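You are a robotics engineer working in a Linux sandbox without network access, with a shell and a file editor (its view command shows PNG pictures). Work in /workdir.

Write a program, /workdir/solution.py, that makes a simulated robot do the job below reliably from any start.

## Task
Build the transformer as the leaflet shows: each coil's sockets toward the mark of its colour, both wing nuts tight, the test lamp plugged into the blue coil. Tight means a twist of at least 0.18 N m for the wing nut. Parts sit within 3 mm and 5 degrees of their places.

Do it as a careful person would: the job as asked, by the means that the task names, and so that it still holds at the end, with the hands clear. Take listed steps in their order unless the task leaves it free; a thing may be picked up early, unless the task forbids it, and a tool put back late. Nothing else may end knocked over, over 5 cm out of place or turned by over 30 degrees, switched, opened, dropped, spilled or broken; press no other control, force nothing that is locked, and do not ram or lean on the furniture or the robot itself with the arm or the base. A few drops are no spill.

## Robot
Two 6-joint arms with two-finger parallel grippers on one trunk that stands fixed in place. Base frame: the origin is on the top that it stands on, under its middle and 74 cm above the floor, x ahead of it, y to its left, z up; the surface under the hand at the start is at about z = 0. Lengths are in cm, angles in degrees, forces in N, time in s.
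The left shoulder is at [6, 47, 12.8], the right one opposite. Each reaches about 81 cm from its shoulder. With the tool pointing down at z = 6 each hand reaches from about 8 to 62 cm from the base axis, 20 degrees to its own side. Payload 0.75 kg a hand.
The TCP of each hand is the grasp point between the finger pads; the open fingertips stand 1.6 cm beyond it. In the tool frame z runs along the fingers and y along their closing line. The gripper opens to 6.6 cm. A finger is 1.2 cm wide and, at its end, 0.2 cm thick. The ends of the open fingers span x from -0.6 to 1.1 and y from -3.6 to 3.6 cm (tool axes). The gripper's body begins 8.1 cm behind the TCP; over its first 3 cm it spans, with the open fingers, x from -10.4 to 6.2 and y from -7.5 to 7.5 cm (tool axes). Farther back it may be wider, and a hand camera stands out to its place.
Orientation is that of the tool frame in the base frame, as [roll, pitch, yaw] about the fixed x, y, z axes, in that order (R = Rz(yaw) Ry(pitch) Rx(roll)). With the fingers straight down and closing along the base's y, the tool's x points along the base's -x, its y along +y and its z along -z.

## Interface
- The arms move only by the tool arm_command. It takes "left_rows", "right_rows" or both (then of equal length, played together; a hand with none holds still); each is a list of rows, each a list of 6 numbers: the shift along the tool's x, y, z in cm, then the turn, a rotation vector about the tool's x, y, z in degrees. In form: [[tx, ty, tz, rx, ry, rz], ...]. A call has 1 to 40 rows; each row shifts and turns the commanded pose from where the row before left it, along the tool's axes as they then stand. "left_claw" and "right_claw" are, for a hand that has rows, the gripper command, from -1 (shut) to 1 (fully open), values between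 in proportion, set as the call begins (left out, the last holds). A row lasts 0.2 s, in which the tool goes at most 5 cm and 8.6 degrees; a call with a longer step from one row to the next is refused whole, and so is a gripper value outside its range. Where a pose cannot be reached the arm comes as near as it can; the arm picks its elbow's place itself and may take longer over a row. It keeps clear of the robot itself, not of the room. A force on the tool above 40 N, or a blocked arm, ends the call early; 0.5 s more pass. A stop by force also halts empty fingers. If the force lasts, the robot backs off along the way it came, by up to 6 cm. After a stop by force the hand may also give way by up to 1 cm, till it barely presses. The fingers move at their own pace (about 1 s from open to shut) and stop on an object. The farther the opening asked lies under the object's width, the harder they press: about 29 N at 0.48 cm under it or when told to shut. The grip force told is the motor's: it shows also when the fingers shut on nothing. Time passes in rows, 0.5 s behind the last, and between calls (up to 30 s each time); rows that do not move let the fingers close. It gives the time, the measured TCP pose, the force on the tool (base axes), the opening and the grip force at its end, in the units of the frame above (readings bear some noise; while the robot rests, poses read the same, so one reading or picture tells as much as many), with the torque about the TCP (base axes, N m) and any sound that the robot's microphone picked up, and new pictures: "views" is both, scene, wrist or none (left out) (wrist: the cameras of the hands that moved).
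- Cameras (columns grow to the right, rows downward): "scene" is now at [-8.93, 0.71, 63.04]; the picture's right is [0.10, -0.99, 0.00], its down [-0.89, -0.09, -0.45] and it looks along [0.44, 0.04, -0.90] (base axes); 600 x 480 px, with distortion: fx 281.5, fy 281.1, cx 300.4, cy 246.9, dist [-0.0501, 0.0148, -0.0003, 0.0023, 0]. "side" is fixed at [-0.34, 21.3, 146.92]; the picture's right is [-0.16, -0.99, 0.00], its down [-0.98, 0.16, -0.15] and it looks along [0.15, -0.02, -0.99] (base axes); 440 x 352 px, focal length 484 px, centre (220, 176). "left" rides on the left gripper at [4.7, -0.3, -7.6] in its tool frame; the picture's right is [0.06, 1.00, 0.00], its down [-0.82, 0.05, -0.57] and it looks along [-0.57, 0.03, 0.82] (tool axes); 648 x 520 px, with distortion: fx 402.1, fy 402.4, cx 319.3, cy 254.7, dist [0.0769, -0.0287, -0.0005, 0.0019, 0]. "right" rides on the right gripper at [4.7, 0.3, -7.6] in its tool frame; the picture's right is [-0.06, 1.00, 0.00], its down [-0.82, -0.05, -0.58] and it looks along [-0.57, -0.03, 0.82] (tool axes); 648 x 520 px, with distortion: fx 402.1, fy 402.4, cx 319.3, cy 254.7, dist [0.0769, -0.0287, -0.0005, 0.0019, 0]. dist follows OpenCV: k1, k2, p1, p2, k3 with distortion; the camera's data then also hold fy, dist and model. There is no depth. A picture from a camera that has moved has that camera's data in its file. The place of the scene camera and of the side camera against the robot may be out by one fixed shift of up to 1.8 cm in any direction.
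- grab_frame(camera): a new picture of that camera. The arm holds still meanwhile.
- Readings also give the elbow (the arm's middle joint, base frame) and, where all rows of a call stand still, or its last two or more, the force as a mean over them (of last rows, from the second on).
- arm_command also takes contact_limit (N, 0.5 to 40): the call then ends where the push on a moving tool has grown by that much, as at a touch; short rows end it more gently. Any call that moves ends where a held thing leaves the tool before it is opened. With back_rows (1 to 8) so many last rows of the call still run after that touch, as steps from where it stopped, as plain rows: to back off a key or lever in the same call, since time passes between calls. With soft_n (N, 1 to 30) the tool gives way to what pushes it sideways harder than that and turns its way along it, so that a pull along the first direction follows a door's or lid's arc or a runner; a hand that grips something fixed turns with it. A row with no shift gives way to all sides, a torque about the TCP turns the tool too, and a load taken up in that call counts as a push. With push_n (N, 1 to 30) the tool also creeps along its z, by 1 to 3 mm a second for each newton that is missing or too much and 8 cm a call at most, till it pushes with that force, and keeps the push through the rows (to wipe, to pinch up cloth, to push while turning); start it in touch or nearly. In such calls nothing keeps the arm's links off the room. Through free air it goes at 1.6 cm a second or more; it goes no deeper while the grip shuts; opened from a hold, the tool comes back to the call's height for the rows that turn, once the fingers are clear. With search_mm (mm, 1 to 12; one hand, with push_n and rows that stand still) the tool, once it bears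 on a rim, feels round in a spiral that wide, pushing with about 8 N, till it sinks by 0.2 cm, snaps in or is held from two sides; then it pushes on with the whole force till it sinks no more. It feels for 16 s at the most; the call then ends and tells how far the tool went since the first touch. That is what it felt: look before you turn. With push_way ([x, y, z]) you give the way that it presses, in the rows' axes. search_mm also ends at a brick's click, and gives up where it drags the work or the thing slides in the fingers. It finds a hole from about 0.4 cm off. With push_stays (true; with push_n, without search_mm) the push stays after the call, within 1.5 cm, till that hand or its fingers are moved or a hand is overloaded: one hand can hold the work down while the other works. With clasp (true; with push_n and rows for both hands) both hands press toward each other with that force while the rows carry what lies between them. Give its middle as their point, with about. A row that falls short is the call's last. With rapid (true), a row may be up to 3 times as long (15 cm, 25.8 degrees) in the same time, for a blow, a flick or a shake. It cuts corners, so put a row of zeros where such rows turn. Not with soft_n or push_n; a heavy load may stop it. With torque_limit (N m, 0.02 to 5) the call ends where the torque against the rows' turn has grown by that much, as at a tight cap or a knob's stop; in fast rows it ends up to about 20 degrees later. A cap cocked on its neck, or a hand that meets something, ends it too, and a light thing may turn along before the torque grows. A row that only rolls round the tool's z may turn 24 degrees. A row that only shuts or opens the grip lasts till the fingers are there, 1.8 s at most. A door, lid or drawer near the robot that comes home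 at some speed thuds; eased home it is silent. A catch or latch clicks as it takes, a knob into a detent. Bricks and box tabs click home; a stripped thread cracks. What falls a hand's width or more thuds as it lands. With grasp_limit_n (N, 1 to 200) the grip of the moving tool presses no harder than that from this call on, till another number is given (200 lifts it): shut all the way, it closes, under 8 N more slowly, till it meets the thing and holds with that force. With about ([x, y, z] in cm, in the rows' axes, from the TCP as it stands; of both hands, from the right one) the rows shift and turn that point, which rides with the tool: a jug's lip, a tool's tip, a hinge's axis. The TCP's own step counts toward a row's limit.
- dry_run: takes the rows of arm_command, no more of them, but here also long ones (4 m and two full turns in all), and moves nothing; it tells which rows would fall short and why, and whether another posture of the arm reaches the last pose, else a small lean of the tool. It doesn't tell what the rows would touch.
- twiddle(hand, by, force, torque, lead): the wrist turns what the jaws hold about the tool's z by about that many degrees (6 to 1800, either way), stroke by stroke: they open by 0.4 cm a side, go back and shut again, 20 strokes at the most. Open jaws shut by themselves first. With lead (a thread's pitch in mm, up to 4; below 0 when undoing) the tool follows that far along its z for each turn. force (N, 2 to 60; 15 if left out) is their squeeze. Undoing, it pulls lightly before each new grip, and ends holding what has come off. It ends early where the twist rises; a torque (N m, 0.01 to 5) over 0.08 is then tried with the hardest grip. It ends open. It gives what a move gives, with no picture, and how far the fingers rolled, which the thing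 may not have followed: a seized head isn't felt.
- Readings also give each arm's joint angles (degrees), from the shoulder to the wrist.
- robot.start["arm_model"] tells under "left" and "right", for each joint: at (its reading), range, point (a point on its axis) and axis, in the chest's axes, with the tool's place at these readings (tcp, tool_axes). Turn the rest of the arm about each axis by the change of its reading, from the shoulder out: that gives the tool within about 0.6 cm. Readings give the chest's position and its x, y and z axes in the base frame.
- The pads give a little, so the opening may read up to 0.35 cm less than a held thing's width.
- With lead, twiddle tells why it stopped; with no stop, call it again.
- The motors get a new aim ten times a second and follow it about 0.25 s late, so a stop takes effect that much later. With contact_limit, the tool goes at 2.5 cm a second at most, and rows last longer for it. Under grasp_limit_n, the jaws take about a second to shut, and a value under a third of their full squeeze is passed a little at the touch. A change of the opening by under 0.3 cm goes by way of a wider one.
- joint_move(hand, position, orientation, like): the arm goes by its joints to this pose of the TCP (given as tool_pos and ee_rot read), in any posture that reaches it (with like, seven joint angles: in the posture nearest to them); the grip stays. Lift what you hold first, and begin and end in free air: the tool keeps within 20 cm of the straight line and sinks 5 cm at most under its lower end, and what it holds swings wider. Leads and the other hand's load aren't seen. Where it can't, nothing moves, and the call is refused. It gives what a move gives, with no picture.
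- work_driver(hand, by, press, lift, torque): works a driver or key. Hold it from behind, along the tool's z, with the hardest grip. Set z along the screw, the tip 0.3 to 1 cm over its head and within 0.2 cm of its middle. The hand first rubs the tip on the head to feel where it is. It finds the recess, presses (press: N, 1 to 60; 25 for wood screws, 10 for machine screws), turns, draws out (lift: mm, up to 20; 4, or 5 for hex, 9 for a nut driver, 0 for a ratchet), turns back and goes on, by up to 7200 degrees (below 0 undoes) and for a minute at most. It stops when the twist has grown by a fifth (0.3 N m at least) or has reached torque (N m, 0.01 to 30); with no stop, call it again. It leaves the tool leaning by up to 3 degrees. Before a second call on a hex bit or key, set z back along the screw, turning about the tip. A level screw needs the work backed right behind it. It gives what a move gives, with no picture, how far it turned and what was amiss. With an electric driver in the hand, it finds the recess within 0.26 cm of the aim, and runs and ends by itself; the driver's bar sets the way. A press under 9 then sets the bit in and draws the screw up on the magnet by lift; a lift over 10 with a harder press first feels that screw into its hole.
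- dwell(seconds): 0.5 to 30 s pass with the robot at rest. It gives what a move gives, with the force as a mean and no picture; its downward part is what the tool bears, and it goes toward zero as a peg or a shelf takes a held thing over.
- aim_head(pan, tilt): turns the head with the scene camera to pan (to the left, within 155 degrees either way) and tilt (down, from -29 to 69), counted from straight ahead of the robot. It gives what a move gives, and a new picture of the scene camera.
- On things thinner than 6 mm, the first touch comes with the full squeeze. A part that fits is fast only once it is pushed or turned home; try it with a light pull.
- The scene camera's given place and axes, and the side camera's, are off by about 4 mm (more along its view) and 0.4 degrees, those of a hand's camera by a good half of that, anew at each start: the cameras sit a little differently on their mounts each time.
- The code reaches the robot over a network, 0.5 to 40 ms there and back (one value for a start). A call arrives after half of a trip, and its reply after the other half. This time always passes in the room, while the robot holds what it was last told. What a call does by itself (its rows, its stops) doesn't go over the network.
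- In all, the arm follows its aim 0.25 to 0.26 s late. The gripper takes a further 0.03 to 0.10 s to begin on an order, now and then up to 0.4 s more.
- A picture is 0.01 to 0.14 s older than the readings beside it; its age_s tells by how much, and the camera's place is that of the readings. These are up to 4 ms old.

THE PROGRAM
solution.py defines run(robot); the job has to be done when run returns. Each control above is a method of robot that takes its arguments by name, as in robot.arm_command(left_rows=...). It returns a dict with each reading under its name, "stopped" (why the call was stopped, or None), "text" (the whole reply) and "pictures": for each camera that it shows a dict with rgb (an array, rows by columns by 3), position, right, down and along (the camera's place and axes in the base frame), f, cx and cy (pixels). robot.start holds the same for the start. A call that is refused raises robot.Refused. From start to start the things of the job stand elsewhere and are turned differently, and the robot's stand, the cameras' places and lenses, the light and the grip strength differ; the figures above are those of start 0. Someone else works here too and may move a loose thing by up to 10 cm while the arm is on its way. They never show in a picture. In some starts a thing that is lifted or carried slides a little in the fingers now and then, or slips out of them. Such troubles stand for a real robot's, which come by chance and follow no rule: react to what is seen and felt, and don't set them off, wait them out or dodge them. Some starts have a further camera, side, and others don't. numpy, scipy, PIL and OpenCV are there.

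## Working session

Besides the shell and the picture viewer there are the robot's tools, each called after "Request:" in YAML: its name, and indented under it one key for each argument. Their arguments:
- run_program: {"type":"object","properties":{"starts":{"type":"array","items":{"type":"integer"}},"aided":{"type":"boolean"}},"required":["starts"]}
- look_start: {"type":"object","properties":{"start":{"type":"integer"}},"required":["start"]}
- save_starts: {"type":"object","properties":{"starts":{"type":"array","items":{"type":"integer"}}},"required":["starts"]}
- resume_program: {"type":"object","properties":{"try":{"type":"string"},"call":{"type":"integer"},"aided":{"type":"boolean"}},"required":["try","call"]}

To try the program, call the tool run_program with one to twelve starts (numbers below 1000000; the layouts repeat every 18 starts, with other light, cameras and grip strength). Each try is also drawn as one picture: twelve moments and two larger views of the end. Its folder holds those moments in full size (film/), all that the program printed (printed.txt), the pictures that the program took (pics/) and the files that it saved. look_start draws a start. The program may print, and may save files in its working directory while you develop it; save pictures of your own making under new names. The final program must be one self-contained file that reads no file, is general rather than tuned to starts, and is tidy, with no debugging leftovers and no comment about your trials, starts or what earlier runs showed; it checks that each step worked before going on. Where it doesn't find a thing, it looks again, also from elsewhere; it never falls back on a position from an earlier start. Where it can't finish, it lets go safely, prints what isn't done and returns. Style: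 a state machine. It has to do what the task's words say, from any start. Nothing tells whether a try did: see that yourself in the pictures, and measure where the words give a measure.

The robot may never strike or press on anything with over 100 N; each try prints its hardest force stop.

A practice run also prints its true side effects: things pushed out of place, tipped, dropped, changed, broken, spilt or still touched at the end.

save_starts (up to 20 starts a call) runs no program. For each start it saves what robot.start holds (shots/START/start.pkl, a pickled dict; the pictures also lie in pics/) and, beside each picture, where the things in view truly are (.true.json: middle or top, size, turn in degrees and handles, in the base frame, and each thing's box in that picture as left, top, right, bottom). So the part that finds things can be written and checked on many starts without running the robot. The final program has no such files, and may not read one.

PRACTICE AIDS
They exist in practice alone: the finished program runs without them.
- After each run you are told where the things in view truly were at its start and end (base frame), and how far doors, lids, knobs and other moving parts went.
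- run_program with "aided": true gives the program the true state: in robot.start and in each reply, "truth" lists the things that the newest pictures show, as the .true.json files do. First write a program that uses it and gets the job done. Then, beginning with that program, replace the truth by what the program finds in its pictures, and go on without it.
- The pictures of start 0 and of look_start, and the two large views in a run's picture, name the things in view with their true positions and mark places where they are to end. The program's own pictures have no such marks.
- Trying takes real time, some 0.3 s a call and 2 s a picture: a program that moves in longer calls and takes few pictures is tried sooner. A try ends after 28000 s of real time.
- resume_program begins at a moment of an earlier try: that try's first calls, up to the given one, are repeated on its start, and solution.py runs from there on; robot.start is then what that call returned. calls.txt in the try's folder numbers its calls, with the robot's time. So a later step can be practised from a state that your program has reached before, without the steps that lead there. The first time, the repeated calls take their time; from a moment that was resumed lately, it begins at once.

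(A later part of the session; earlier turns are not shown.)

```bash
cd /workdir; cat src/00_head.py src/10_shapes.py
```

```text
"""Builds the demountable transformer: core, coils, yoke, clamp bar, wing nuts, test lamp.

Every part has an edge model. Each picture is fitted with these models and refines one common estimate
of the parts' poses, the cameras' mounts and the arms' errors. A state machine picks each part, checks
it in the hand, sets it in by small felt steps and checks its seat. Units: cm, degrees, N.
"""
import collections
import contextlib
import itertools
import operator

import cv2
import numpy as np
from scipy.spatial.transform import Rotation

# ------------------------------------------------------------------------------------------ geometry

X, Y, Z = np.eye(3)
DOWN = np.diag([-1.0, 1.0, -1.0])
CORNERS = np.array(list(itertools.product((0, 1), repeat=3)))


def rot(axis, degrees=1.0):
    return cv2.Rodrigues(np.radians(np.asarray(axis, float) * degrees))[0]


def rotvec(R):
    return Rotation.from_matrix(R).as_rotvec(degrees=True)


def pose(p=(0, 0, 0), R=np.eye(3)):
    T = np.eye(4)
    T[:3, :3], T[:3, 3] = R, p
    return T


def turned(yaw):
    return pose(R=rot(Z, yaw))


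def inv(T):
    return pose(-T[:3, :3].T @ T[:3, 3], T[:3, :3].T)


def apply(T, points):
    return np.asarray(points, float) @ T[:3, :3].T + T[:3, 3]


def norm(v):
    return np.linalg.norm(v, axis=-1)


def unit(v):
    return v / np.maximum(norm(v), 1e-9)[..., None]


def wrap(degrees, period=360):
    return (degrees + period / 2) % period - period / 2


def yaw_of(T):
    return np.degrees(np.arctan2(T[1, 0] - T[0, 1], T[0, 0] + T[1, 1]))


def tilt_of(T):
    return np.degrees(np.arccos(np.clip(T[2, 2], -1, 1)))


def nudged(T, step):
    """T shifted by step[:3] and turned about its own origin by step[3:], both in the outer axes."""
    return pose(T[:3, 3] + step[:3], rot(step[3:]) @ T[:3, :3])


def gap(A, B):
    """The step that takes pose B to pose A."""
    return np.r_[A[:3, 3] - B[:3, 3], rotvec(A[:3, :3] @ B[:3, :3].T)]


def shifted(T, shift):
    return pose(T[:3, 3] + shift, T[:3, :3])


def raised(T, height):
    return shifted(T, height * Z)


def lever(offset):
    """Maps a step of a rigid body about one point to the same step about a point that far off."""
    x, y, z = np.radians(offset)
    M = np.eye(6)
    M[:3, 3:] = [[0, z, -y], [-z, 0, x], [y, -x, 0]]
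    return M


def both(R):
    """Turns both halves of a step."""
    M = np.zeros((6, 6))
    M[:3, :3] = M[3:, 3:] = R[:3, :3]
    return M


def spread(shift, turn):
    """Standard deviations of a step, from one number or three for each half."""
    return np.r_[np.ones(3) * shift, np.ones(3) * turn]


# -------------------------------------------------------------------------------------------- models

CONVEX, CONCAVE, SMOOTH, FLANK = range(4)
RED, BLUE, DARK, BRIGHT = range(4)


class Shape:
    """A thing as short pieces of its edges, spots of its colour, and the boxes that it fills."""

    def __init__(self, spacing=0.45, symmetric=True):
        self.spacing, self.symmetric = spacing, symmetric
        self.pieces, self.spots, self.boxes = [], [], []

    def piece(self, point, along, face1, face2, bevel=0.0, weight=1.0, sign=0, kind=CONVEX):
        self.pieces.append(np.r_[point, along, face1, face2, bevel, weight, sign, kind])

    def line(self, a, b, face1, face2, bevel=0.0, weight=1.0, sign=0, kind=CONVEX):
        length = norm(b - a)
        count, margin = max(1, round(length / self.spacing)), min(0.3, (0.1 + bevel) / length)
        for t in margin + (1 - 2 * margin) * (np.arange(count) + 0.5) / count:
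            self.piece(a + t * (b - a), (b - a) / length, face1, face2, bevel, weight, sign, kind)

    def solid(self, lo, hi):
        self.boxes.append([np.minimum(lo, hi), np.maximum(lo, hi)])

    def prism(self, outline, axis, start, end, bevel=0.04, weight=1.0, foot=0.5):
        """A counterclockwise outline drawn out along an axis; foot weighs the edges that it stands on."""
        w, u, v = np.roll(np.eye(3), -axis, 0)
        corners = [a * u + b * v for a, b in outline]
        following = corners[1:] + corners[:1]
        sides = [unit(np.cross(q - p, w)) for p, q in zip(corners, following)]
        for i, (p, q) in enumerate(zip(corners, following)):
            for level, cap in ((start, -w), (end, w)):
                low = min(cap[2], sides[i][2]) < -0.5
                self.line(p + level * w, q + level * w, sides[i], cap, bevel, weight * (foot if low else 1))
            ridge = (p + start * w, p + end * w, sides[i - 1], sides[i])
            if np.cross(sides[i - 1], sides[i]) @ w > 0:
                self.line(*ridge, bevel, weight)
            else:
                self.line(*ridge, 0, 0.3 * weight, kind=CONCAVE)

    def block(self, lo, hi, bevel=0.04, weight=1.0, foot=0.5):
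        self.solid(lo, hi)
        (x0, y0, z0), (x1, y1, z1) = self.boxes[-1]
        self.prism([(x0, y0), (x1, y0), (x1, y1), (x0, y1)], 2, z0, z1, bevel, weight, foot)

    def patch(self, centre, u, v, weight=1.0, sign=0):
        """A flat rectangle with half sides u and v; sign is 1 if it is darker than its ground, -1 if lighter."""
        corners = np.array(centre) + [-u - v, u - v, u + v, v - u]
        face = unit(np.cross(u, v))
        for a, b in zip(corners, np.roll(corners, -1, 0)):
            self.line(a, b, face, face, 0, weight, sign)

    def ring(self, centre, radius, sign=0, weight=1.0, count=12, face=Z, rim=False):
        """A level circle: a drawn one or a hole, or the rim of a cylinder."""
        for angle in np.arange(count) * 2 * np.pi / count:
            out = np.array([np.cos(angle), np.sin(angle), 0])
            self.piece(centre + radius * out, np.cross(face, out), face, out if rim else face, 0, weight, sign)

    def rod(self, y, z0, z1, r0, r1=None, spacing=None, weight=1.0):
        """The two flanks of an upright cylinder or cone."""
        r1 = r1 or r0
        count = max(1, round((z1 - z0) / (spacing or self.spacing)))
        for t, way in itertools.product((np.arange(count) + 0.5) / count, (1, -1)):
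            self.piece([0, y, z0 + t * (z1 - z0)], way * Z, way * (r1 - r0) / (z1 - z0) * X, Z,
                       r0 + t * (r1 - r0), weight, kind=FLANK)
        r = 0.85 * min(r0, r1)
        self.solid([-r, y - r, z0], [r, y + r, z1])

    def bulb(self, profile, weight):
        """A round body on the z axis, from pairs of level and radius, that shows by its outline alone."""
        slopes = [(r1 - r0) / (z1 - z0) for (z0, r0), (z1, r1) in zip(profile, profile[1:])]
        for (z0, r0), (z1, r1), below, above in zip(profile, profile[1:], slopes, slopes[1:] + [-99]):
            self.rod(0, z0, z1, r0, r1)
            for out in (rot(Z, angle) @ X for angle in range(0, 360, 15)):
                self.piece(z1 * Z + r1 * out, np.cross(Z, out), unit(out - below * Z), unit(out - above * Z),
                           weight=weight, kind=SMOOTH)

    def paint(self, colour, xs, ys, z):
        self.spots += [[x, y, z, colour] for x in xs for y in ys]

    def done(self):
        self.pieces, self.spots = np.array(self.pieces), np.array(self.spots, float).reshape(-1, 4)
        self.boxes = np.array(self.boxes, float).reshape(-1, 2, 3)
        self.points = self.pieces[:, :3]
        self.lo, self.hi = self.boxes[:, 0].min(0), self.boxes[:, 1].max(0)
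        self.middle, self.radius = (self.lo + self.hi) / 2, norm(self.points[:, :2]).max()
        self.frame, self.weight = frame_points(self.boxes), self.edges(np.array([10, 10, 30]))[:, 6].sum()
        return self

    def edges(self, eye):
        """Rows of point, direction, weight and sign for the edge pieces that an eye can see."""
        point, along, face1, face2 = (self.pieces[:, i:i + 3] for i in (0, 3, 6, 9))
        bevel, weight, sign, kind = self.pieces[:, 12:].T
        view = unit(eye - point)
        less, more = np.sort([(face1 * view).sum(1), (face2 * view).sum(1)], 0)
        across, outward = unit(np.cross(along, view)), face1 + face2
        skyline, flank = less < 0.03, kind == FLANK
        bulge = np.where(skyline[:, None], across * np.sign((across * outward).sum(1))[:, None], unit(outward))
        lean = face1[:, :1] * along[:, 2:] * view[:, 2:] / np.maximum(norm(view[:, :2]), 1e-6)[:, None]
        radial = lean * unit(view * [1, 1, 0]) + np.sqrt(np.maximum(1 - lean ** 2, 0)) * across
        point = point + bevel[:, None] * np.where(flank[:, None], radial, bulge - outward)
        along = np.where(flank[:, None], unit(along + radial * face1[:, :1]), along)
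        crease = ~flank & ~skyline & ((face1 * face2).sum(1) < 0.9)
        weight = weight * np.where(crease, np.where(bevel > 0.12, 0.1, 0.5), 1)
        shown = np.choose(kind.astype(int), [more > 0.12, less > 0.1, skyline & (more > 0), np.abs(lean[:, 0]) < 1])
        shown &= (np.abs((along * view).sum(1)) < 0.97) & (weight > 0)
        rows = np.c_[point, along, weight, sign][shown]
        return rows[~hidden(self.boxes, eye, rows[:, :3])]


def hidden(boxes, eye, points, margin=-0.03):
    """Which points lie behind the boxes for an eye."""
    ray = (points - eye + 1e-9)[:, None]
    t0, t1 = (boxes[:, 0] - margin - eye) / ray, (boxes[:, 1] + margin - eye) / ray
    enter, leave = np.minimum(t0, t1).max(2), np.maximum(t0, t1).min(2)
    return ((enter < leave) & (leave > 0) & (enter < 1 - 0.1 / norm(ray))).any(1)


def distance(boxes, points, which=np.min):
    """How far the nearest of the points, or another, is from the boxes; below zero inside one."""
    outside = np.maximum(boxes[:, 0] - points[:, None], points[:, None] - boxes[:, 1])
    return which((norm(np.maximum(outside, 0)) + np.minimum(outside.max(2), 0)).min(1))


def frame_points(boxes, spacing=1.0):
    """Points along the boxes' edges."""
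    found = []
    for (lo, hi), axis in itertools.product(boxes, range(3)):
        ticks = [np.linspace(a, b, 2 + (i == axis) * int((b - a) / spacing)) for i, (a, b) in enumerate(zip(lo, hi))]
        found += itertools.product(*ticks)
    return np.unique(found, axis=0)


# The kit's measures. A part's origin is under its middle; built in, its x points away from the marks.
BOARD_TOP, PLATE_TOP = 1.0, 2.8
LIMB, POST, MARK = 3.7, 7.8, np.array([-6.65, 3.7, 0])
CORE_HEIGHT, BAR_LEVEL, BAR_THICKNESS, STUD_TOP = 6.6, 8.6, 0.8, 10.6
SOCKETS = np.array([-4.19, 0, 1.7])
PIN, PIN_LENGTH = 0.95, 1.35


def board_shape():
    s = Shape(1.2)
    s.block([-13, -30, -1], [13, 30, 0], 0.15, 0.3, 0.3)
    s.patch([0, 0, 0], 12.61 * X, 29.61 * Y, 0.7, 1)
    return s.done()


def stand_shape():
    s = Shape(0.7, symmetric=False)
    s.block([-7.5, -10, -1.5], [5, 10, 0], 0.3, 0.5, 0)
    s.spacing = 0.45
    for k in (1, -1):
        s.block([-2.18, k * 4.77, 0], [2.18, k * 6.38, 1.99], 0.08, 1, 0.3)
        s.block([k * 1.07, -4.85, 0], [k * 1.62, 4.85, 0.74], 0.05, 0.7, 0.3)
        s.rod(k * POST, 0.3, 8.56, 0.515)
        s.rod(k * POST, 8.56, STUD_TOP - 0.15, 0.29, spacing=0.3)
        s.ring([0, k * POST, 8.56], 0.515, weight=0.5, rim=True)
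        s.ring([0, k * POST, STUD_TOP + 0.02], 0.22, weight=0.5, count=8, rim=True)
        s.patch(MARK * [1, k, 1], 0.755 * X, 2.505 * Y, 2)
    return s.done()


def core_shape():
    s, h = Shape(), CORE_HEIGHT
    s.prism([(-4.7, 0), (4.7, 0), (4.7, h), (2.7, h), (2.7, 1.98), (-2.7, 1.98), (-2.7, h), (-4.7, h)], 0, -1, 1)
    s.solid([-1, -4.7, 0], [1, 4.7, 2])
    for k in (1, -1):
        s.solid([-1, k * LIMB - 1, 0], [1, k * LIMB + 1, h])
        s.rod(k * LIMB, h, h + 0.35, 0.245, spacing=0.15)
    return s.done()


def coil_shape(colour):
    s = Shape(symmetric=False)
    s.block([-2.6, -2.6, 3.9], [2.6, 2.6, 4.19], foot=0)
    s.block([-2.6, -2.6, 0], [2.6, 2.6, 0.3], weight=0.3, foot=1)
    s.solid([-2.4, -2.4, 0], [2.4, 2.4, 4.1])
    s.patch([0, 0, 4.19], 1.075 * X, 1.075 * Y, 1, 1)
    s.block([-5.29, -2.19, 0], [-2.4, 2.19, 1.7], 0.08)
    s.patch([-5.29, 0, 0.79], -1.81 * Y, 0.565 * Z, 1, -1)
    for k in (1, -1):
        s.ring(SOCKETS + k * PIN * Y, 0.2, 1)
        s.ring(SOCKETS + k * PIN * Y, 0.37, -1)
    s.paint(colour, (-1.8, 1.8), (-1.8, 0, 1.8), 4.2)
    s.paint(colour, (-4.8,), (-1.7, 0, 1.7), 1.7)
    return s.done()


def yoke_shape():
    s = Shape()
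    s.block([-1, -4.7, 0], [1, 4.7, 2])
    for k, way in itertools.product((1, -1), repeat=2):
        s.ring([0, k * LIMB, 1 + way], 0.295, 1, 1.5, face=way * Z)
    return s.done()


def bar_shape():
    s = Shape(0.6)
    s.block([-1, -9, 0], [1, 9, BAR_THICKNESS])
    for k in (1, -1):
        s.ring([0, k * POST, BAR_THICKNESS], 0.355, weight=1.5)
    s.paint(DARK, (0,), np.linspace(-8, 8, 9), BAR_THICKNESS)
    return s.done()


def nut_shape():
    s = Shape(0.3)
    s.rod(0, 0, 1.19, 0.81, 0.65)
    s.ring([0, 0, 0.03], 0.81, weight=0.4, count=16, face=-Z, rim=True)
    s.ring([0, 0, 1.19], 0.65, count=16, rim=True)
    s.ring([0, 0, 1.19], 0.335, weight=1.5)
    for radius, count in ((0.335, 12), (0.81, 20)):
        s.ring([0, 0, 0], radius, count=count, face=-Z)
    for k in (1, -1):
        s.block([-0.15, k * 0.6, 0.35], [0.15, k * 1.7, 2.02], 0.125, foot=1)
    s.paint(BRIGHT, (0,), (-1.4, -0.9, 0.9, 1.4), 2)
    return s.done()


def lamp_shape():
    s = Shape(0.35)
    s.prism([(-0.86, -1.8), (0.86, -1.8), (0.86, 1.8), (-0.86, 1.8)], 2, 0, 1.81, 0.19, foot=1)
    s.solid([-0.82, -1.76, 0.04], [0.82, 1.76, 1.77])
    s.rod(0, 1.81, 2.34, 0.5, spacing=0.2)
    s.ring([0, 0, 1.81], 0.5, count=20, face=-Z, rim=True)
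    s.bulb([(2.34, 0.4), (2.77, 0.575), (3.18, 0.583), (3.6, 0.3)], 0.5)
    for k in (1, -1):
        s.rod(k * PIN, 0.2 - PIN_LENGTH, 0, 0.16, weight=0.4)
    s.paint(BRIGHT, (-0.4, 0.4), (-1.3, -0.8, 0.8, 1.3), 1.8)
    return s.done()


def rests_shape():
    s = Shape()
    for y in (5, -5):
        s.block([-2, y - 0.4, -0.8], [2, y + 0.4, 0])
    return s.done()


def holder_shape():
    s = Shape()
    s.block([-1.5, -2.5, -1.65], [1.5, 2.5, -0.05], 0.1)
    for k in (1, -1):
        s.ring([0, k * PIN, -0.05], 0.24, 1, 1.5)
    return s.done()


SHAPES = {"stand": stand_shape(), "board": board_shape(), "bar rests": rests_shape(), "lamp holder": holder_shape(),
          "red coil": coil_shape(RED), "blue coil": coil_shape(BLUE), "clamp bar": bar_shape(), "core": core_shape(),
          "yoke": yoke_shape(), "lamp": lamp_shape(), "first nut": nut_shape(), "second nut": nut_shape()}
NUTS = ("first nut", "second nut")
PARTS = ("red coil", "blue coil", "clamp bar", "core", "yoke", "lamp", *NUTS)
FIXTURES = {"clamp bar": "bar rests", "lamp": "lamp holder"}
SCENERY = ("board", "bar rests")

# How each kind of part may lie once it has fallen over; the nearer to being set up again, the earlier.
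# A nut that is let go at its first slant rights itself.
TOPPLED = {"core": [rot(Y, 90)], "bar": [], "yoke": [rot(X, 90), rot(Y, 90)],
           "coil": [rot(X, 90), rot(X, -90), rot(Y, 90), rot(Y, 180)],
           "nut": [rot(Y, 34), *(rot(X, roll) @ rot(Y, 90) for roll in (0, 20, -20)), rot(Y, 124), rot(Y, 180)],
           "lamp": [rot(Y, 90), rot(X, 90), rot(X, 130)]}


def kind_of(name):
    return name.split()[-1]


def attitudes(name):
    """The poses in which a part lies on level ground, with its middle over the origin. The lamp can't stand."""
    shape, turns = SHAPES[name], [np.eye(3)] * (name != "lamp") + TOPPLED[kind_of(name)]
    return [pose([*(-R @ shape.middle)[:2], -(np.r_[shape.frame, shape.points] @ R[2]).min()], R) for R in turns]


def finger_outline(width, side):
    """A finger's outline as the hand's camera sees it, in the tool frame: down the back, up the front."""
    corners = np.array([[-3.03, 0.79, -6.45], [-0.138, 0, 1.617], [0.863, 0, 1.617], [0.863, 0.15, 1.617],
                        [1.775, 2.189, -3.0]])
    return (corners + width / 2 * Y) * [1, side, 1]


def finger_edges(width):
    """Edge rows (as Shape.edges gives them) of both fingers."""
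    rows = []
    for side in (1, -1):
        top, back, front, outer, base = finger_outline(width, side)
        for a, b, count in ((top, back, 18), (back, front, 6), (outer, (outer + base) / 2, 12)):
            for t in np.linspace(0.15, 0.88, count):
                rows.append(np.r_[a + t * (b - a), -side * unit(b - a), 1, 1])
    return np.array(rows)


def hand_boxes(width):
    """The room that a hand takes up, in the tool frame."""
    boxes = [[[-3.5, -7.5, -20], [3.5, 7.5, -8.1]], [[-10.4, -2.5, -14], [-3.5, 2.5, -8.1]],
             [[3.5, -1.5, -12], [6.2, 1.5, -7.3]]]
    for z0, z1, x0, x1, thick in ((0.8, 1.6, -0.45, 1.05, 0.5), (0, 0.8, -0.7, 1.2, 0.85),
                                  (-1, 0, -1.1, 1.4, 1.3), (-2, -1, -1.45, 1.6, 1.75),
                                  (-4.5, -2, -2.3, 2.1, 2.4), (-8.1, -4.5, -3.3, 3.0, 2.6)):
        boxes += [[[x0, width / 2, z0], [x1, width / 2 + thick, z1]],
                  [[x0, -width / 2 - thick, z0], [x1, -width / 2, z1]]]
    return np.array(boxes)
```

```bash
cd /workdir; cat src/20_view.py src/30_belief.py
```

```text
# ------------------------------------------------------------------------------------------ pictures

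class View:
    """One picture with its camera's model. Points are in the camera's frame."""

    def __init__(self, camera, picture):
        self.camera, self.image = camera, np.asarray(picture["rgb"]).astype(np.float32)
        u, _, v = np.linalg.svd(np.array([picture["right"], picture["down"], picture["along"]], float).T)
        self.told = pose(picture["position"], u @ v)
        self.focal = np.array([picture["f"], picture.get("fy", picture["f"])])
        self.centre = np.array([picture["cx"], picture["cy"]])
        self.dist = np.array(picture.get("dist", np.zeros(5)), float)
        self.size = np.array(self.image.shape[1::-1])
        self.covered = np.zeros(self.image.shape[:2], np.uint8)
        self.cache = {}

    def pixel(self, points):
        flat = np.clip(points[..., :2] / np.maximum(points[..., 2:], 0.3), -1.8, 1.8)
        (x, y), (k1, k2, p1, p2, k3) = np.moveaxis(flat, -1, 0), self.dist
        r = np.minimum(x * x + y * y, 2.0)
        gain = 1 + r * (k1 + r * (k2 + r * k3))
        bent = [x * gain + 2 * p1 * x * y + p2 * (r + 2 * x * x), y * gain + p1 * (r + 2 * y * y) + 2 * p2 * x * y]
        return np.stack(bent, -1) * self.focal + self.centre

    def project(self, T, rows):
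        """Pixels and picture normals of a thing's edge rows, and the pixels' change with a step of its pose T."""
        points = apply(T, rows[:, :3])
        pixels = self.pixel(points)
        along = unit(self.pixel(points + 0.01 * rows[:, 3:6] @ T[:3, :3].T) - pixels)
        depth = np.maximum(points[:, 2:], 0.3)
        slope = np.zeros((len(rows), 2, 3))
        slope[:, [0, 1], [0, 1]] = self.focal / depth
        slope[:, :, 2] = -self.focal * points[:, :2] / depth ** 2
        swing = np.radians(np.cross((points - T[:3, 3])[:, None], slope))
        return pixels, along[:, ::-1] * [-1, 1], np.concatenate([slope, swing], 2)

    def shows(self, points, fingers=False):
        """Which points fall into the picture and aren't behind the camera's own fingers."""
        pixels = self.pixel(points)
        inside = (points[:, 2] > 2) & (pixels > 4).all(1) & (pixels < self.size - 5).all(1)
        if not fingers:
            inside[inside] = self.at(self.covered, pixels[inside]) == 0
        return inside

    def at(self, layer, pixels, *which):
        column, row = np.moveaxis(np.clip(pixels + 0.5, 0, self.size - 1).astype(np.int32), -1, 0)
        return layer[(*which, row, column)]

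    def cover_fingers(self, mount, width):
        self.covered[:] = 0
        for side in (1, -1):
            corners = apply(inv(mount), finger_outline(width, side))
            outline = self.pixel(np.concatenate([np.linspace(a, b, 8) for a, b in zip(corners, corners[1:])]))
            far = outline[-1] + 8 * (outline[-1] - outline[-3])
            outline = np.r_[outline, [far, [far[0], 2000], [outline[0, 0], 2000]]]
            cv2.fillPoly(self.covered, [np.round(outline).astype(np.int32)], 1)
        self.covered = cv2.dilate(self.covered, np.ones((11, 11), np.uint8))
        self.cache = {}

    def nearest_edges(self, pixels, normals, signs, sigma):
        """For each pixel: offset of the likeliest edge along its normal, trust in it, and how well it fits."""
        reach = int(2.5 * np.max(sigma) + 3)
        offsets, taps = np.arange(-reach, reach + 1), np.linspace(-2.4, 2.4, 4)
        grid = (pixels[:, None, None] + offsets[:, None, None] * normals[:, None, None]
                + taps[:, None] * (normals[:, ::-1] * [1, -1])[:, None, None])
        colours = cv2.remap(self.image, grid.reshape(len(pixels), -1, 2).astype(np.float32), None,
                            cv2.INTER_LINEAR, borderMode=cv2.BORDER_REPLICATE)
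        colours = colours.reshape(*grid.shape[:3], 3).mean(2)
        change = (colours[:, 2:] - colours[:, :-2]) / 2
        strength = np.sqrt((change ** 2).mean(2)) * (signs[:, None] * change.sum(2) >= 0)
        before, here, after = strength[:, :-2], strength[:, 1:-1], strength[:, 2:]
        peak = (here > before) & (here >= after)
        place = offsets[2:-2] + peak * 0.5 * (before - after) / np.minimum(before - 2 * here + after, -1e-6)
        contrast = (here / (1.2 + 0.025 * colours[:, 2:-2].mean(2))) ** 2
        merit = peak * contrast / (1 + contrast) * np.sqrt(here / np.maximum(here.max(1, keepdims=True), 1e-6))
        merit *= np.exp(-0.5 * (place / np.reshape(sigma, (-1, 1))) ** 2)
        best = np.arange(len(pixels)), merit.argmax(1)
        return place[best], merit[best] / (merit.sum(1) + 0.1), merit[best]

    def layers(self, blur):
        """Pictures of edge strength in eight directions, then of the four colours, for coarse searches."""
        if blur not in self.cache:
            smooth = cv2.GaussianBlur(self.image, (0, 0), 0.7)
            grey = smooth.mean(2)
            dx, dy = (cv2.Sobel(smooth, -1, i, 1 - i) / 8 for i in (1, 0))
            xx, xy, yy = (dx * dx).mean(2), (dx * dy).mean(2), (dy * dy).mean(2)
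            layers = []
            for angle in np.arange(8) * np.pi / 8:
                c, s = np.float32([np.cos(angle), np.sin(angle)])
                across = np.maximum(c * c * xx + 2 * c * s * xy + s * s * yy, 0)
                excess = np.maximum(np.sqrt(across) - 2 * np.sqrt(np.maximum(xx + yy - across, 0)), 0)
                contrast = (excess / (1.5 + 0.03 * grey)) ** 2 * (self.covered == 0)
                layer = cv2.dilate(contrast / (1 + contrast), np.ones((2 * blur + 1,) * 2, np.uint8))
                layer = cv2.GaussianBlur(layer, (0, 0), blur)
                layers.append(layer - 0.6 * cv2.blur(layer, (12 * blur + 1,) * 2))
            red, green, blue = np.moveaxis(smooth, 2, 0)
            ground = np.percentile(grey[self.covered == 0], 90) + 1
            for measure in ((red - np.maximum(green, blue)) / (red + 20) / 0.45,
                            (blue - np.maximum(red, green)) / (blue + 20) / 0.3,
                            (0.45 - grey / ground) / 0.15, (grey / ground - 0.55) / 0.25):
                layers.append(np.clip(measure, 0, 1))
            layers = np.array(layers, np.float32)
            layers[:, self.covered > 0] = layers[:, [0, -1]] = layers[:, :, [0, -1]] = 0.05
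            self.cache[blur] = layers
        return self.cache[blur]

    def support(self, pixels, normals, weights, blur):
        """How much edge there is under each of many placings of the same edge pieces."""
        direction = np.round(np.arctan2(normals[:, 1], normals[:, 0]) * 8 / np.pi).astype(int) % 8
        return self.at(self.layers(blur), pixels, direction) @ weights / weights.sum()

    def colour(self, pixels, colours, blur):
        return self.at(self.layers(blur), pixels, 8 + np.asarray(colours, int)).mean(-1)


# -------------------------------------------------------------------------------------------- belief

HANDS = ("left", "right")
OTHER = dict(zip(HANDS, HANDS[::-1]))
JOINT_ERRORS = np.array([1.0, 0.8, 1.0, 2.0, 2.0, 3.0])
ARM_RESIDUE = spread(0.06, 0.15)
READING_NOISE = spread(0.012, 0.02)
PICTURE_ERROR = spread(0.012, 0.08)
FRESH, FRESH_STAND = spread([0.4, 0.4, 0.02], [0.1, 0.1, 4]), spread([3, 3, 0.02], [0.1, 0.1, 4])
LEANING = spread(0.6, [12, 12, 8])
CORE_PLAY = (0.08, 0.08, 0.6)
FOUND, CONVINCED, CERTAIN = 0.5, 0.15, 0.45
BLURS = (8, 5, 3, 2)
DRAWS = np.random.default_rng(0).normal(size=(30000, 7)).astype(np.float32)
DRAWS[0] = 0


def seen(name, fits):
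    """Whether a picture's fits, each a share of edges found and their weight, show a thing."""
    return name in fits and fits[name][0] >= FOUND


def pooled(fits, names):
    """The mean fit of some things and their whole weight."""
    shares, weights = np.reshape([fits[name] for name in names if name in fits], (-1, 2)).T
    return shares @ weights / max(weights.sum(), 1e-9), weights.sum()


class Belief:
    """One Gaussian estimate of the things' poses, the cameras' mounts and the errors of the arms' readings.

    Poses come with their change for a step of the whole estimate. A held thing is kept in its tool's frame.
    """

    def __init__(self, arms, mounts):
        self.arms, self.holder, self.known, self.ghosts = arms, {}, set(), []
        self.value, sigmas = {"scene": np.zeros(6)}, [spread(1.0, 0.5)]
        for hand in HANDS:
            self.value.update({(hand, "joints"): np.zeros(6), (hand, "residue"): np.zeros(6),
                               (hand, "mount"): mounts[hand]})
            sigmas += [JOINT_ERRORS, ARM_RESIDUE, spread(0.25, 0.25)]
        self.value.update({name: np.eye(4) for name in SHAPES})
        self.slot = {key: slice(6 * i, 6 * i + 6) for i, key in enumerate(self.value)}
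        self.cov = np.diag(np.r_[np.concatenate(sigmas), np.zeros(6 * len(SHAPES))] ** 2)
        self.still = np.zeros(len(self.cov))

    def entry(self, key, step=None):
        change, value = np.zeros((6, len(self.cov))), self.value[key]
        change[:, self.slot[key]] = np.eye(6)
        if step is not None:
            value = value + step[self.slot[key]] if value.ndim == 1 else nudged(value, step[self.slot[key]])
        return value, change

    def shift(self, step):
        self.value = {key: self.entry(key, step)[0] for key in self.value}

    @staticmethod
    def chain(outer, inner):
        (A, dA), (B, dB) = outer, inner
        return A @ B, lever(A[:3, :3] @ B[:3, 3]) @ dA + both(A) @ dB

    @staticmethod
    def between(frame, thing):
        (A, dA), (B, dB) = frame, thing
        return inv(A) @ B, both(A).T @ (dB - lever(B[:3, 3] - A[:3, 3]) @ dA)

    def tool(self, hand, step=None):
        arm = self.arms[hand]
        (joints, d_joints), (residue, d_residue) = (self.entry((hand, k), step) for k in ("joints", "residue"))
        return nudged(arm.reading, arm.jacobian @ joints + residue), arm.jacobian @ d_joints + d_residue

    def reading_error(self, hand, jacobian):
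        return jacobian @ self.value[hand, "joints"] + self.value[hand, "residue"]

    def camera(self, view, step=None):
        if view.camera in HANDS:
            return self.chain(self.tool(view.camera, step), self.entry((view.camera, "mount"), step))
        error, change = self.entry("scene", step)
        return nudged(view.told, error), change

    def thing(self, name, step=None):
        if name in HANDS:
            return self.tool(name, step)
        own = self.entry(name, step)
        return self.chain(self.tool(self.holder[name], step), own) if name in self.holder else own

    def __getitem__(self, name):
        return self.thing(name)[0]

    def relative(self, name, base):
        return inv(self[base]) @ self[name]

    def doubt(self, name, against):
        """Standard deviations of one thing's pose in another's frame."""
        change = self.between(self.thing(against), self.thing(name))[1]
        return np.sqrt(np.maximum(np.diag(change @ self.cov @ change.T), 0))

    def restate(self, key, value, change):
        """Makes an entry a function of the present estimate."""
        self.value[key] = value
        rows = change @ self.cov
        corner = rows @ change.T
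        self.cov[self.slot[key]], self.cov[:, self.slot[key]] = rows, rows.T
        self.cov[self.slot[key], self.slot[key]] = corner

    def leeway(self, sigmas, axes):
        """The covariance of one step that several entries share, each by a matrix of its own."""
        ways = np.zeros((len(self.cov), 6))
        for key, matrix in axes.items():
            ways[self.slot[key]] = matrix
        return ways * np.square(sigmas) @ ways.T

    def loosen(self, key, sigmas):
        self.cov = self.cov + self.leeway(sigmas, {key: np.eye(6)})

    def work(self):
        """The stand and the parts that rest on it."""
        parts = self.known.intersection(PARTS).difference(self.holder)
        return ["stand"] + [name for name in parts if distance(
            np.array([[SHAPES["stand"].lo, SHAPES["stand"].hi]]), self.relative(name, "stand")[None, :3, 3]) < 0]

    def sway(self, shift, turn):
        """The covariance of the work sliding on the board as one."""
        axes = {name: lever(self[name][:3, 3] - self["stand"][:3, 3]) for name in self.work()}
        return self.leeway(spread([shift, shift, 0], [0, 0, turn]), axes)

    def jostled(self, touched):
        """Allows for the work having been pushed, and for its parts having shifted within their play."""
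        self.cov = self.cov + self.sway(0.04, 0.3)
        for name in self.work()[1:]:
            self.loosen(name, spread([0.025, 0.025, 0], [0, 0, 0.8]) * (2.5 if name == touched else 1))
        if touched == "core":
            T, change = self.between(self.thing("stand"), self.thing("core"))
            self.tell(change[[0, 1, 5]], -np.r_[T[:2, 3], wrap(yaw_of(T), 180)], CORE_PLAY)

    def mount(self, name, base, place, sigmas):
        """Starts a lying thing's estimate afresh, at a place on another thing or, without one, in the base frame."""
        fixed = place, np.zeros((6, len(self.cov)))
        self.holder.pop(name, None)
        self.known.add(name)
        self.restate(name, *(self.chain(self.thing(base), fixed) if base else fixed))
        self.cov += self.leeway(sigmas, {name: lever(-self[name][:3, :3] @ SHAPES[name].middle)})

    def forget(self, name):
        self.detach(name)
        self.known.discard(name)

    def attach(self, name, hand):
        self.restate(name, *self.between(self.tool(hand), self.thing(name)))
        self.holder[name] = hand

    def detach(self, name):
        self.restate(name, *self.thing(name))
        self.holder.pop(name, None)

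    def tell(self, change, error, sigmas):
        """Takes in a measurement: change @ step should equal error."""
        rows = change @ self.cov
        gain = np.linalg.solve(rows @ change.T + np.diag(np.square(sigmas)), rows).T
        self.shift(gain @ error)
        self.cov -= gain @ rows

    def moved(self, hand, step):
        """What the joints' errors don't explain is forgotten as the hand moves on."""
        kept = np.exp(-norm(step[:3]) / 15 - norm(step[3:]) / 90)
        value, change = self.entry((hand, "residue"))
        self.restate((hand, "residue"), kept * value, kept * change)
        self.loosen((hand, "residue"), ARM_RESIDUE * np.sqrt(1 - kept ** 2) + READING_NOISE * step.any())

    def blockers(self, view, step=None):
        """Boxes and poses in the camera's frame of all that may hide something."""
        into = inv(self.camera(view, step)[0])
        found = {name: (SHAPES[name].boxes, into @ self.thing(name, step)[0]) for name in self.known - {"board"}}
        for hand in set(HANDS) - {view.camera}:
            found[hand] = hand_boxes(self.arms[hand].width) + [[-0.2], [0.2]], into @ self.tool(hand, step)[0]
        return found

    def visible(self, view, names, step=None):
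        """The edge rows that the picture should show of each of these things."""
        blockers, camera, found = self.blockers(view, step), self.camera(view, step), {}
        for name in names:
            T = self.between(camera, self.thing(name, step))[0]
            rows = finger_edges(self.arms[name].width) if name in HANDS else SHAPES[name].edges(inv(T)[:3, 3])
            rows = rows[view.shows(apply(T, rows[:, :3]), fingers=name in HANDS)]
            for other, (boxes, B) in blockers.items():
                if other != name and name not in HANDS and len(rows):
                    rows = rows[~hidden(boxes, inv(B)[:3, 3], apply(inv(B) @ T, rows[:, :3]))]
            if len(rows) >= 8:
                found[name] = rows
        return found

    def refine(self, view, names, step, sigmas):
        """Fits the things' edges from a first step on. Gives the step, its information, and each thing's fit."""
        information, fits, size = np.zeros_like(self.cov), {}, len(self.cov)
        for turn, sigma in enumerate(sigmas):
            if turn in (0, len(sigmas) - 2):
                edges = self.visible(view, names, step)
            information, pull, camera, fits = np.zeros((size, size)), np.zeros(size), self.camera(view, step), {}
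            for name, rows in edges.items():
                T, change = self.between(camera, self.thing(name, step))
                pixels, normals, slopes = view.project(T, rows)
                offset, trust, merit = view.nearest_edges(pixels, normals, rows[:, 7], sigma)
                A, weight = np.einsum("ni,nij->nj", normals, slopes), rows[:, 6] * trust / sigma ** 2
                H = A.T @ (A * weight[:, None])
                damping = np.linalg.inv(np.eye(6) + H * PICTURE_ERROR ** 2)
                information += change.T @ damping @ H @ change
                pull += change.T @ damping @ A.T @ (weight * offset)
                fits[name] = (merit @ rows[:, 6] / rows[:, 6].sum(), rows[:, 6].sum())
            step = self.cov @ np.linalg.solve(np.eye(size) + information @ self.cov, pull + information @ step)
        return step, information, fits

    def first_steps(self, view, names, count):
        """Starts for a fit, from a search, coarse to fine, over the main ways in which the estimate may be wrong."""
        edges, camera, parts = self.visible(view, names), self.camera(view), []
        if not edges or not count:
            return [self.still] * bool(edges)
        for name, rows in edges.items():
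            T, change = self.between(camera, self.thing(name))
            pixels, normals, slopes = view.project(T, rows)
            parts.append((pixels, normals, slopes @ change, rows[:, 6]))
        total = sum(map(len, edges.values()))
        some = np.linspace(0, total - 1, min(total, 160)).astype(int)
        pixels, normals, slopes, weights = (np.concatenate(part)[some] for part in zip(*parts))
        values, vectors = np.linalg.eigh(self.cov)
        root = vectors * np.sqrt(np.maximum(values, 0))
        across = np.einsum("ni,nij->nj", normals, slopes) @ root * np.sqrt(weights / weights.sum())[:, None]
        _, sizes, ways = np.linalg.svd(across, full_matrices=False)
        if sizes[0] < 1.2:
            return [self.still]
        sizes, basis = sizes[:7] + 1e-6, root @ ways[:7].T
        moves = np.float32(slopes @ basis).reshape(-1, 7).T
        cells = {blur: np.maximum(3 * sizes / blur, 1).prod() for blur in BLURS}
        blurs = [blur for blur, finer in zip(BLURS, BLURS[1:]) if cells[finer] > len(DRAWS) / 4] + [BLURS[-1]]
        trials = 1.2 * DRAWS[:int(50 + 6 * cells[blurs[0]])]
        for blur in blurs:
            placings = np.float32(pixels) + (trials @ moves).reshape(len(trials), -1, 2)
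            score, best = view.support(placings, normals, weights, blur) - 0.004 * norm(trials) ** 2, []
            for _ in range(count if blur == blurs[-1] else 30):
                best.append(trials[score.argmax()])
                score[norm((trials - best[-1]) * sizes) < 2 * blur] = -9
            trials = np.float32(np.array(best)[:, None] + DRAWS[:500] * np.minimum(0.7 * blur / sizes, 0.8))
            trials = trials.reshape(-1, 7)
        return [self.still] + [basis @ trial for trial in best]

    def surprise(self, step):
        """The square of a step's length in standard deviations."""
        return step @ np.linalg.solve(self.cov + 1e-6 * np.eye(len(step)), step)

    def attempt(self, view, names, count):
        """The best fit of a group of things, as refine gives it."""
        def merit(result):
            step, _, fits = result
            return sum((fit - 0.3) * weight for fit, weight in fits.values()) - 0.3 * self.surprise(step)

        results = [self.refine(view, names, step, (4, 3, 2, 1.5, 1.2, 1, 1))
                   for step in self.first_steps(view, names, count)]
        return max(results, key=merit, default=(self.still, None, {}))

    def absorb(self, view, names, count, leeways=(), rate=None, enough=0.0):
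        """Takes in what the picture shows of those things of a group that fit. Gives each one's fit.

        Unless rate finds the fits good enough, ever wider leeways are tried, each at a penalty, and the best is kept.
        """
        cov, tried = self.cov, []
        for penalty, leeway in ((0, 0), *leeways):
            self.cov = cov + leeway
            result = self.attempt(view, names, max(count, 6 * bool(penalty)))
            fit, surprise = rate(result[2]) if rate else 0, self.surprise(result[0])
            tried.append((fit - penalty - 0.003 * surprise, self.cov, result))
            if fit > enough and surprise < 12:
                break
        _, self.cov, (step, information, fits) = max(tried, key=lambda item: item[0])
        DEBUG("widened", view.camera, names[:1], np.array([t[0] for t in tried])) if max(t[0] for t in tried) > tried[0][0] else 0
        good = [name for name in fits if seen(name, fits)]
        if good:
            if len(good) < len(fits):
                step, information, better = self.refine(view, good, step, (2, 1.5, 1, 1))
                fits.update(better)
            self.shift(step)
            cov = self.cov @ np.linalg.inv(np.eye(len(step)) + information @ self.cov)
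            self.cov = (cov + cov.T) / 2
        return fits

    def observe(self, view, unsure=()):
        """Fits a picture: first the things that lie where they did, then each unsure one by itself."""
        def rate(fits):
            fit, weight = pooled(fits, work)
            return (fit * weight + 10 * FOUND) / (weight + 10)

        unsure, work = [name for name in unsure if name in self.known], self.work()
        own = {(view.camera, "residue") if view.camera in HANDS else view.camera: np.eye(6)}
        leeways = [(penalty, self.sway(shift, turn) + self.leeway(spread(shift, turn), own))
                   for penalty, shift, turn in ((0.05, 0.15, 0.5), (0.1, 0.6, 1.5))]
        lying = [name for name in SHAPES if name in self.known - {*SCENERY, *unsure, *self.holder}]
        fits = self.absorb(view, lying, 3, leeways, rate, 0.65)
        for name in unsure:
            fits.update(self.absorb(view, [name], 5))
        return fits

    def follow(self, view, name, shift, turn):
        """Fits a held thing. If it fits badly, it may have slid or swung between the fingers. Gives its fit."""
        self.loosen(name, spread([shift, 0.25 * shift, shift], [0.4 * turn, turn, 0.4 * turn]))
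        pivot = {name: lever(self.value[name][:3, 3] - Z)}
        leeways = [(penalty, self.leeway(spread([slide, 0, slide], [0, swing, 0]), pivot))
                   for penalty, slide, swing in ((0.04, 0.3, 4), (0.07, 0.8, 6), (0.08, 0.5, 15))]
        return self.absorb(view, [name], 8, leeways, lambda fits: pooled(fits, [name])[0], 0.9)

    def search(self, view, name, rest, area):
        """Likely poses, best first, of a thing that lies like rest, turned any way, within an area (lo, hi)."""
        shape, camera, body = SHAPES[name], self.camera(view)[0], apply(rest, SHAPES[name].points)
        into, level, radius = inv(camera), body[:, 2].min(), norm(body[:, :2]).max()
        small = radius < 2.7
        blur, cell, count = 1 if view.camera == "scene" else 3 - small, max(6.0, radius / 2), 12 if small else 5
        layers, saved = view.layers(blur), view.layers(blur).copy()
        for other, (boxes, T) in self.blockers(view).items():
            for box in boxes + [[-0.15], [0.15]] if other != name and other in PARTS + HANDS else ():
                corners = apply(T, box[CORNERS, range(3)])
                if corners[:, 2].min() > 1 and apply(camera, corners)[:, 2].max() > level + 0.5:
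                    blank = np.zeros_like(view.covered)
                    cv2.fillConvexPoly(blank, cv2.convexHull(np.int32(view.pixel(corners))), 1)
                    layers[:, blank > 0] = 0.05
        spots, found = np.c_[shape.spots[:, :3], np.tile(X, (len(shape.spots), 1))], []
        for x, y in itertools.product(*(np.arange(lo + cell / 2, hi + cell / 2, cell) for lo, hi in zip(*area))):
            grain = 1.6 * blur * norm(apply(into, [x, y, level])) / view.focal[0]
            ticks = np.arange(-cell / 2, cell / 2, grain)
            moves = np.stack(np.meshgrid(ticks, ticks, 0), -1).reshape(-1, 3)
            if not view.shows(apply(into, [x, y, level] + moves)).any():
                continue
            period = 180 if shape.symmetric and tilt_of(rest) < 1 else 360
            for yaw in np.linspace(0, period, int(np.radians(period) * radius / grain / 1.8) + 2)[:-1]:
                W = pose([x, y, 0], rot(Z, yaw)) @ rest
                rows = shape.edges(inv(into @ W)[:3, 3])
                rows = rows[::len(rows) // 90 + 1]
                pixels, normals, slopes = view.project(into @ W, np.r_[rows[:, :6], spots])
                pixels = pixels + np.tensordot(moves @ into[:3, :3].T, slopes[..., :3], (1, 2))
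                score = view.support(pixels[:, :len(rows)], normals[:len(rows)], rows[:, 6], blur)
                if len(spots):
                    score *= 0.3 + 0.7 * view.colour(pixels[:, len(rows):], shape.spots[:, 3], blur)
                found.append((score.max(), grain, shifted(W, moves[score.argmax()])))
        layers[:] = saved
        best, probes = [], shape.points[::9]
        for _, grain, T in sorted(found, key=lambda item: -item[0]):
            if all(norm(apply(T, probes) - apply(B, probes)).mean() > 3 * grain for B in best):
                best.append(T)
            if len(best) == count:
                break
        return best

    def colour_agrees(self, view, name):
        spots = SHAPES[name].spots[SHAPES[name].spots[:, 3] <= BLUE]
        points = apply(inv(self.camera(view)[0]) @ self[name], spots[:, :3])
        shown = view.shows(points)
        return not shown.any() or view.colour(view.pixel(points[shown]), spots[shown, 3], 2) > 0.3

    def evidence(self, views, name, guess):
        """How strongly pictures of one moment speak for a guess (as mount takes it). Takes them in if they do."""
        self.mount(name, *guess)
        total = 0.0
        for view in views:
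            fit, weight = self.absorb(view, [name], 3 * (guess[2] is LEANING)).get(name, (0, 0))
            if view is views[0] and (fit < FOUND or not self.colour_agrees(view, name)):
                return 0.0
            total += (fit - FOUND) * weight / SHAPES[name].weight
        return total * np.sqrt(3 / len(views))

    def note_ghost(self, name):
        """Notes that a thing's pose didn't stand a closer look, which counts against finding it so again."""
        self.ghosts.append((kind_of(name), apply(self[name], SHAPES[name].frame)))

    def ghosts_like(self, name):
        shape = SHAPES[name]
        return sum(distance(shape.boxes, apply(inv(self[name]), points), np.max) < 0.6
                   for kind, points in self.ghosts if kind == kind_of(name))

    def discover(self, views, name, guesses=(), rests=(), may_lean=False):
        """Looks for a thing afresh: at some guesses, then at rests, each with its area. Gives the evidence."""
        self.forget(name)
        value, cov, rated, slants = dict(self.value), self.cov.copy(), [(0, None, None)], []

        def rate(guess, first, credit=0.0):
            order = sorted(views, key=lambda other: other is not first)
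            credit += self.evidence(order, name, guess)
            rated.append((credit - 0.12 * self.ghosts_like(name), order, guess))
            DEBUG("cand", name, first.camera, "%.2f" % rated[-1][0], self[name], guess[2] is LEANING) if rated[-1][0] > max(0.12, max(r[0] for r in rated[:-1]) + .02) and (len(views) > 1 or may_lean) else 0
            self.value, self.cov = dict(value), cov.copy()

        def uncertain(_):
            return all(evidence < CERTAIN for evidence, _, _ in rated)

        for guess in guesses:
            where = self[guess[0]] @ guess[1]
            rate(guess, min(views, key=lambda view: norm(gap(self.camera(view)[0], where)[:3])), 0.1)
        for (rest, area), view in itertools.takewhile(uncertain, itertools.product(rests, views)):
            for rank, T in enumerate(self.search(view, name, rest, area)):
                place = inv(self["stand"]) @ T
                rate((None, T, FRESH_STAND) if name == "stand" else ("stand", place, FRESH), view)
                slants += [(place, view)] if may_lean and rank < 3 else []
        for place, view in itertools.takewhile(uncertain, slants):
            rate(("stand", place, LEANING), view, -0.13)
        evidence, order, guess = max(rated, key=lambda item: item[0])
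        if evidence < CONVINCED:
            self.forget(name)
            return 0
        self.evidence(order, name, guess)
        return evidence
```

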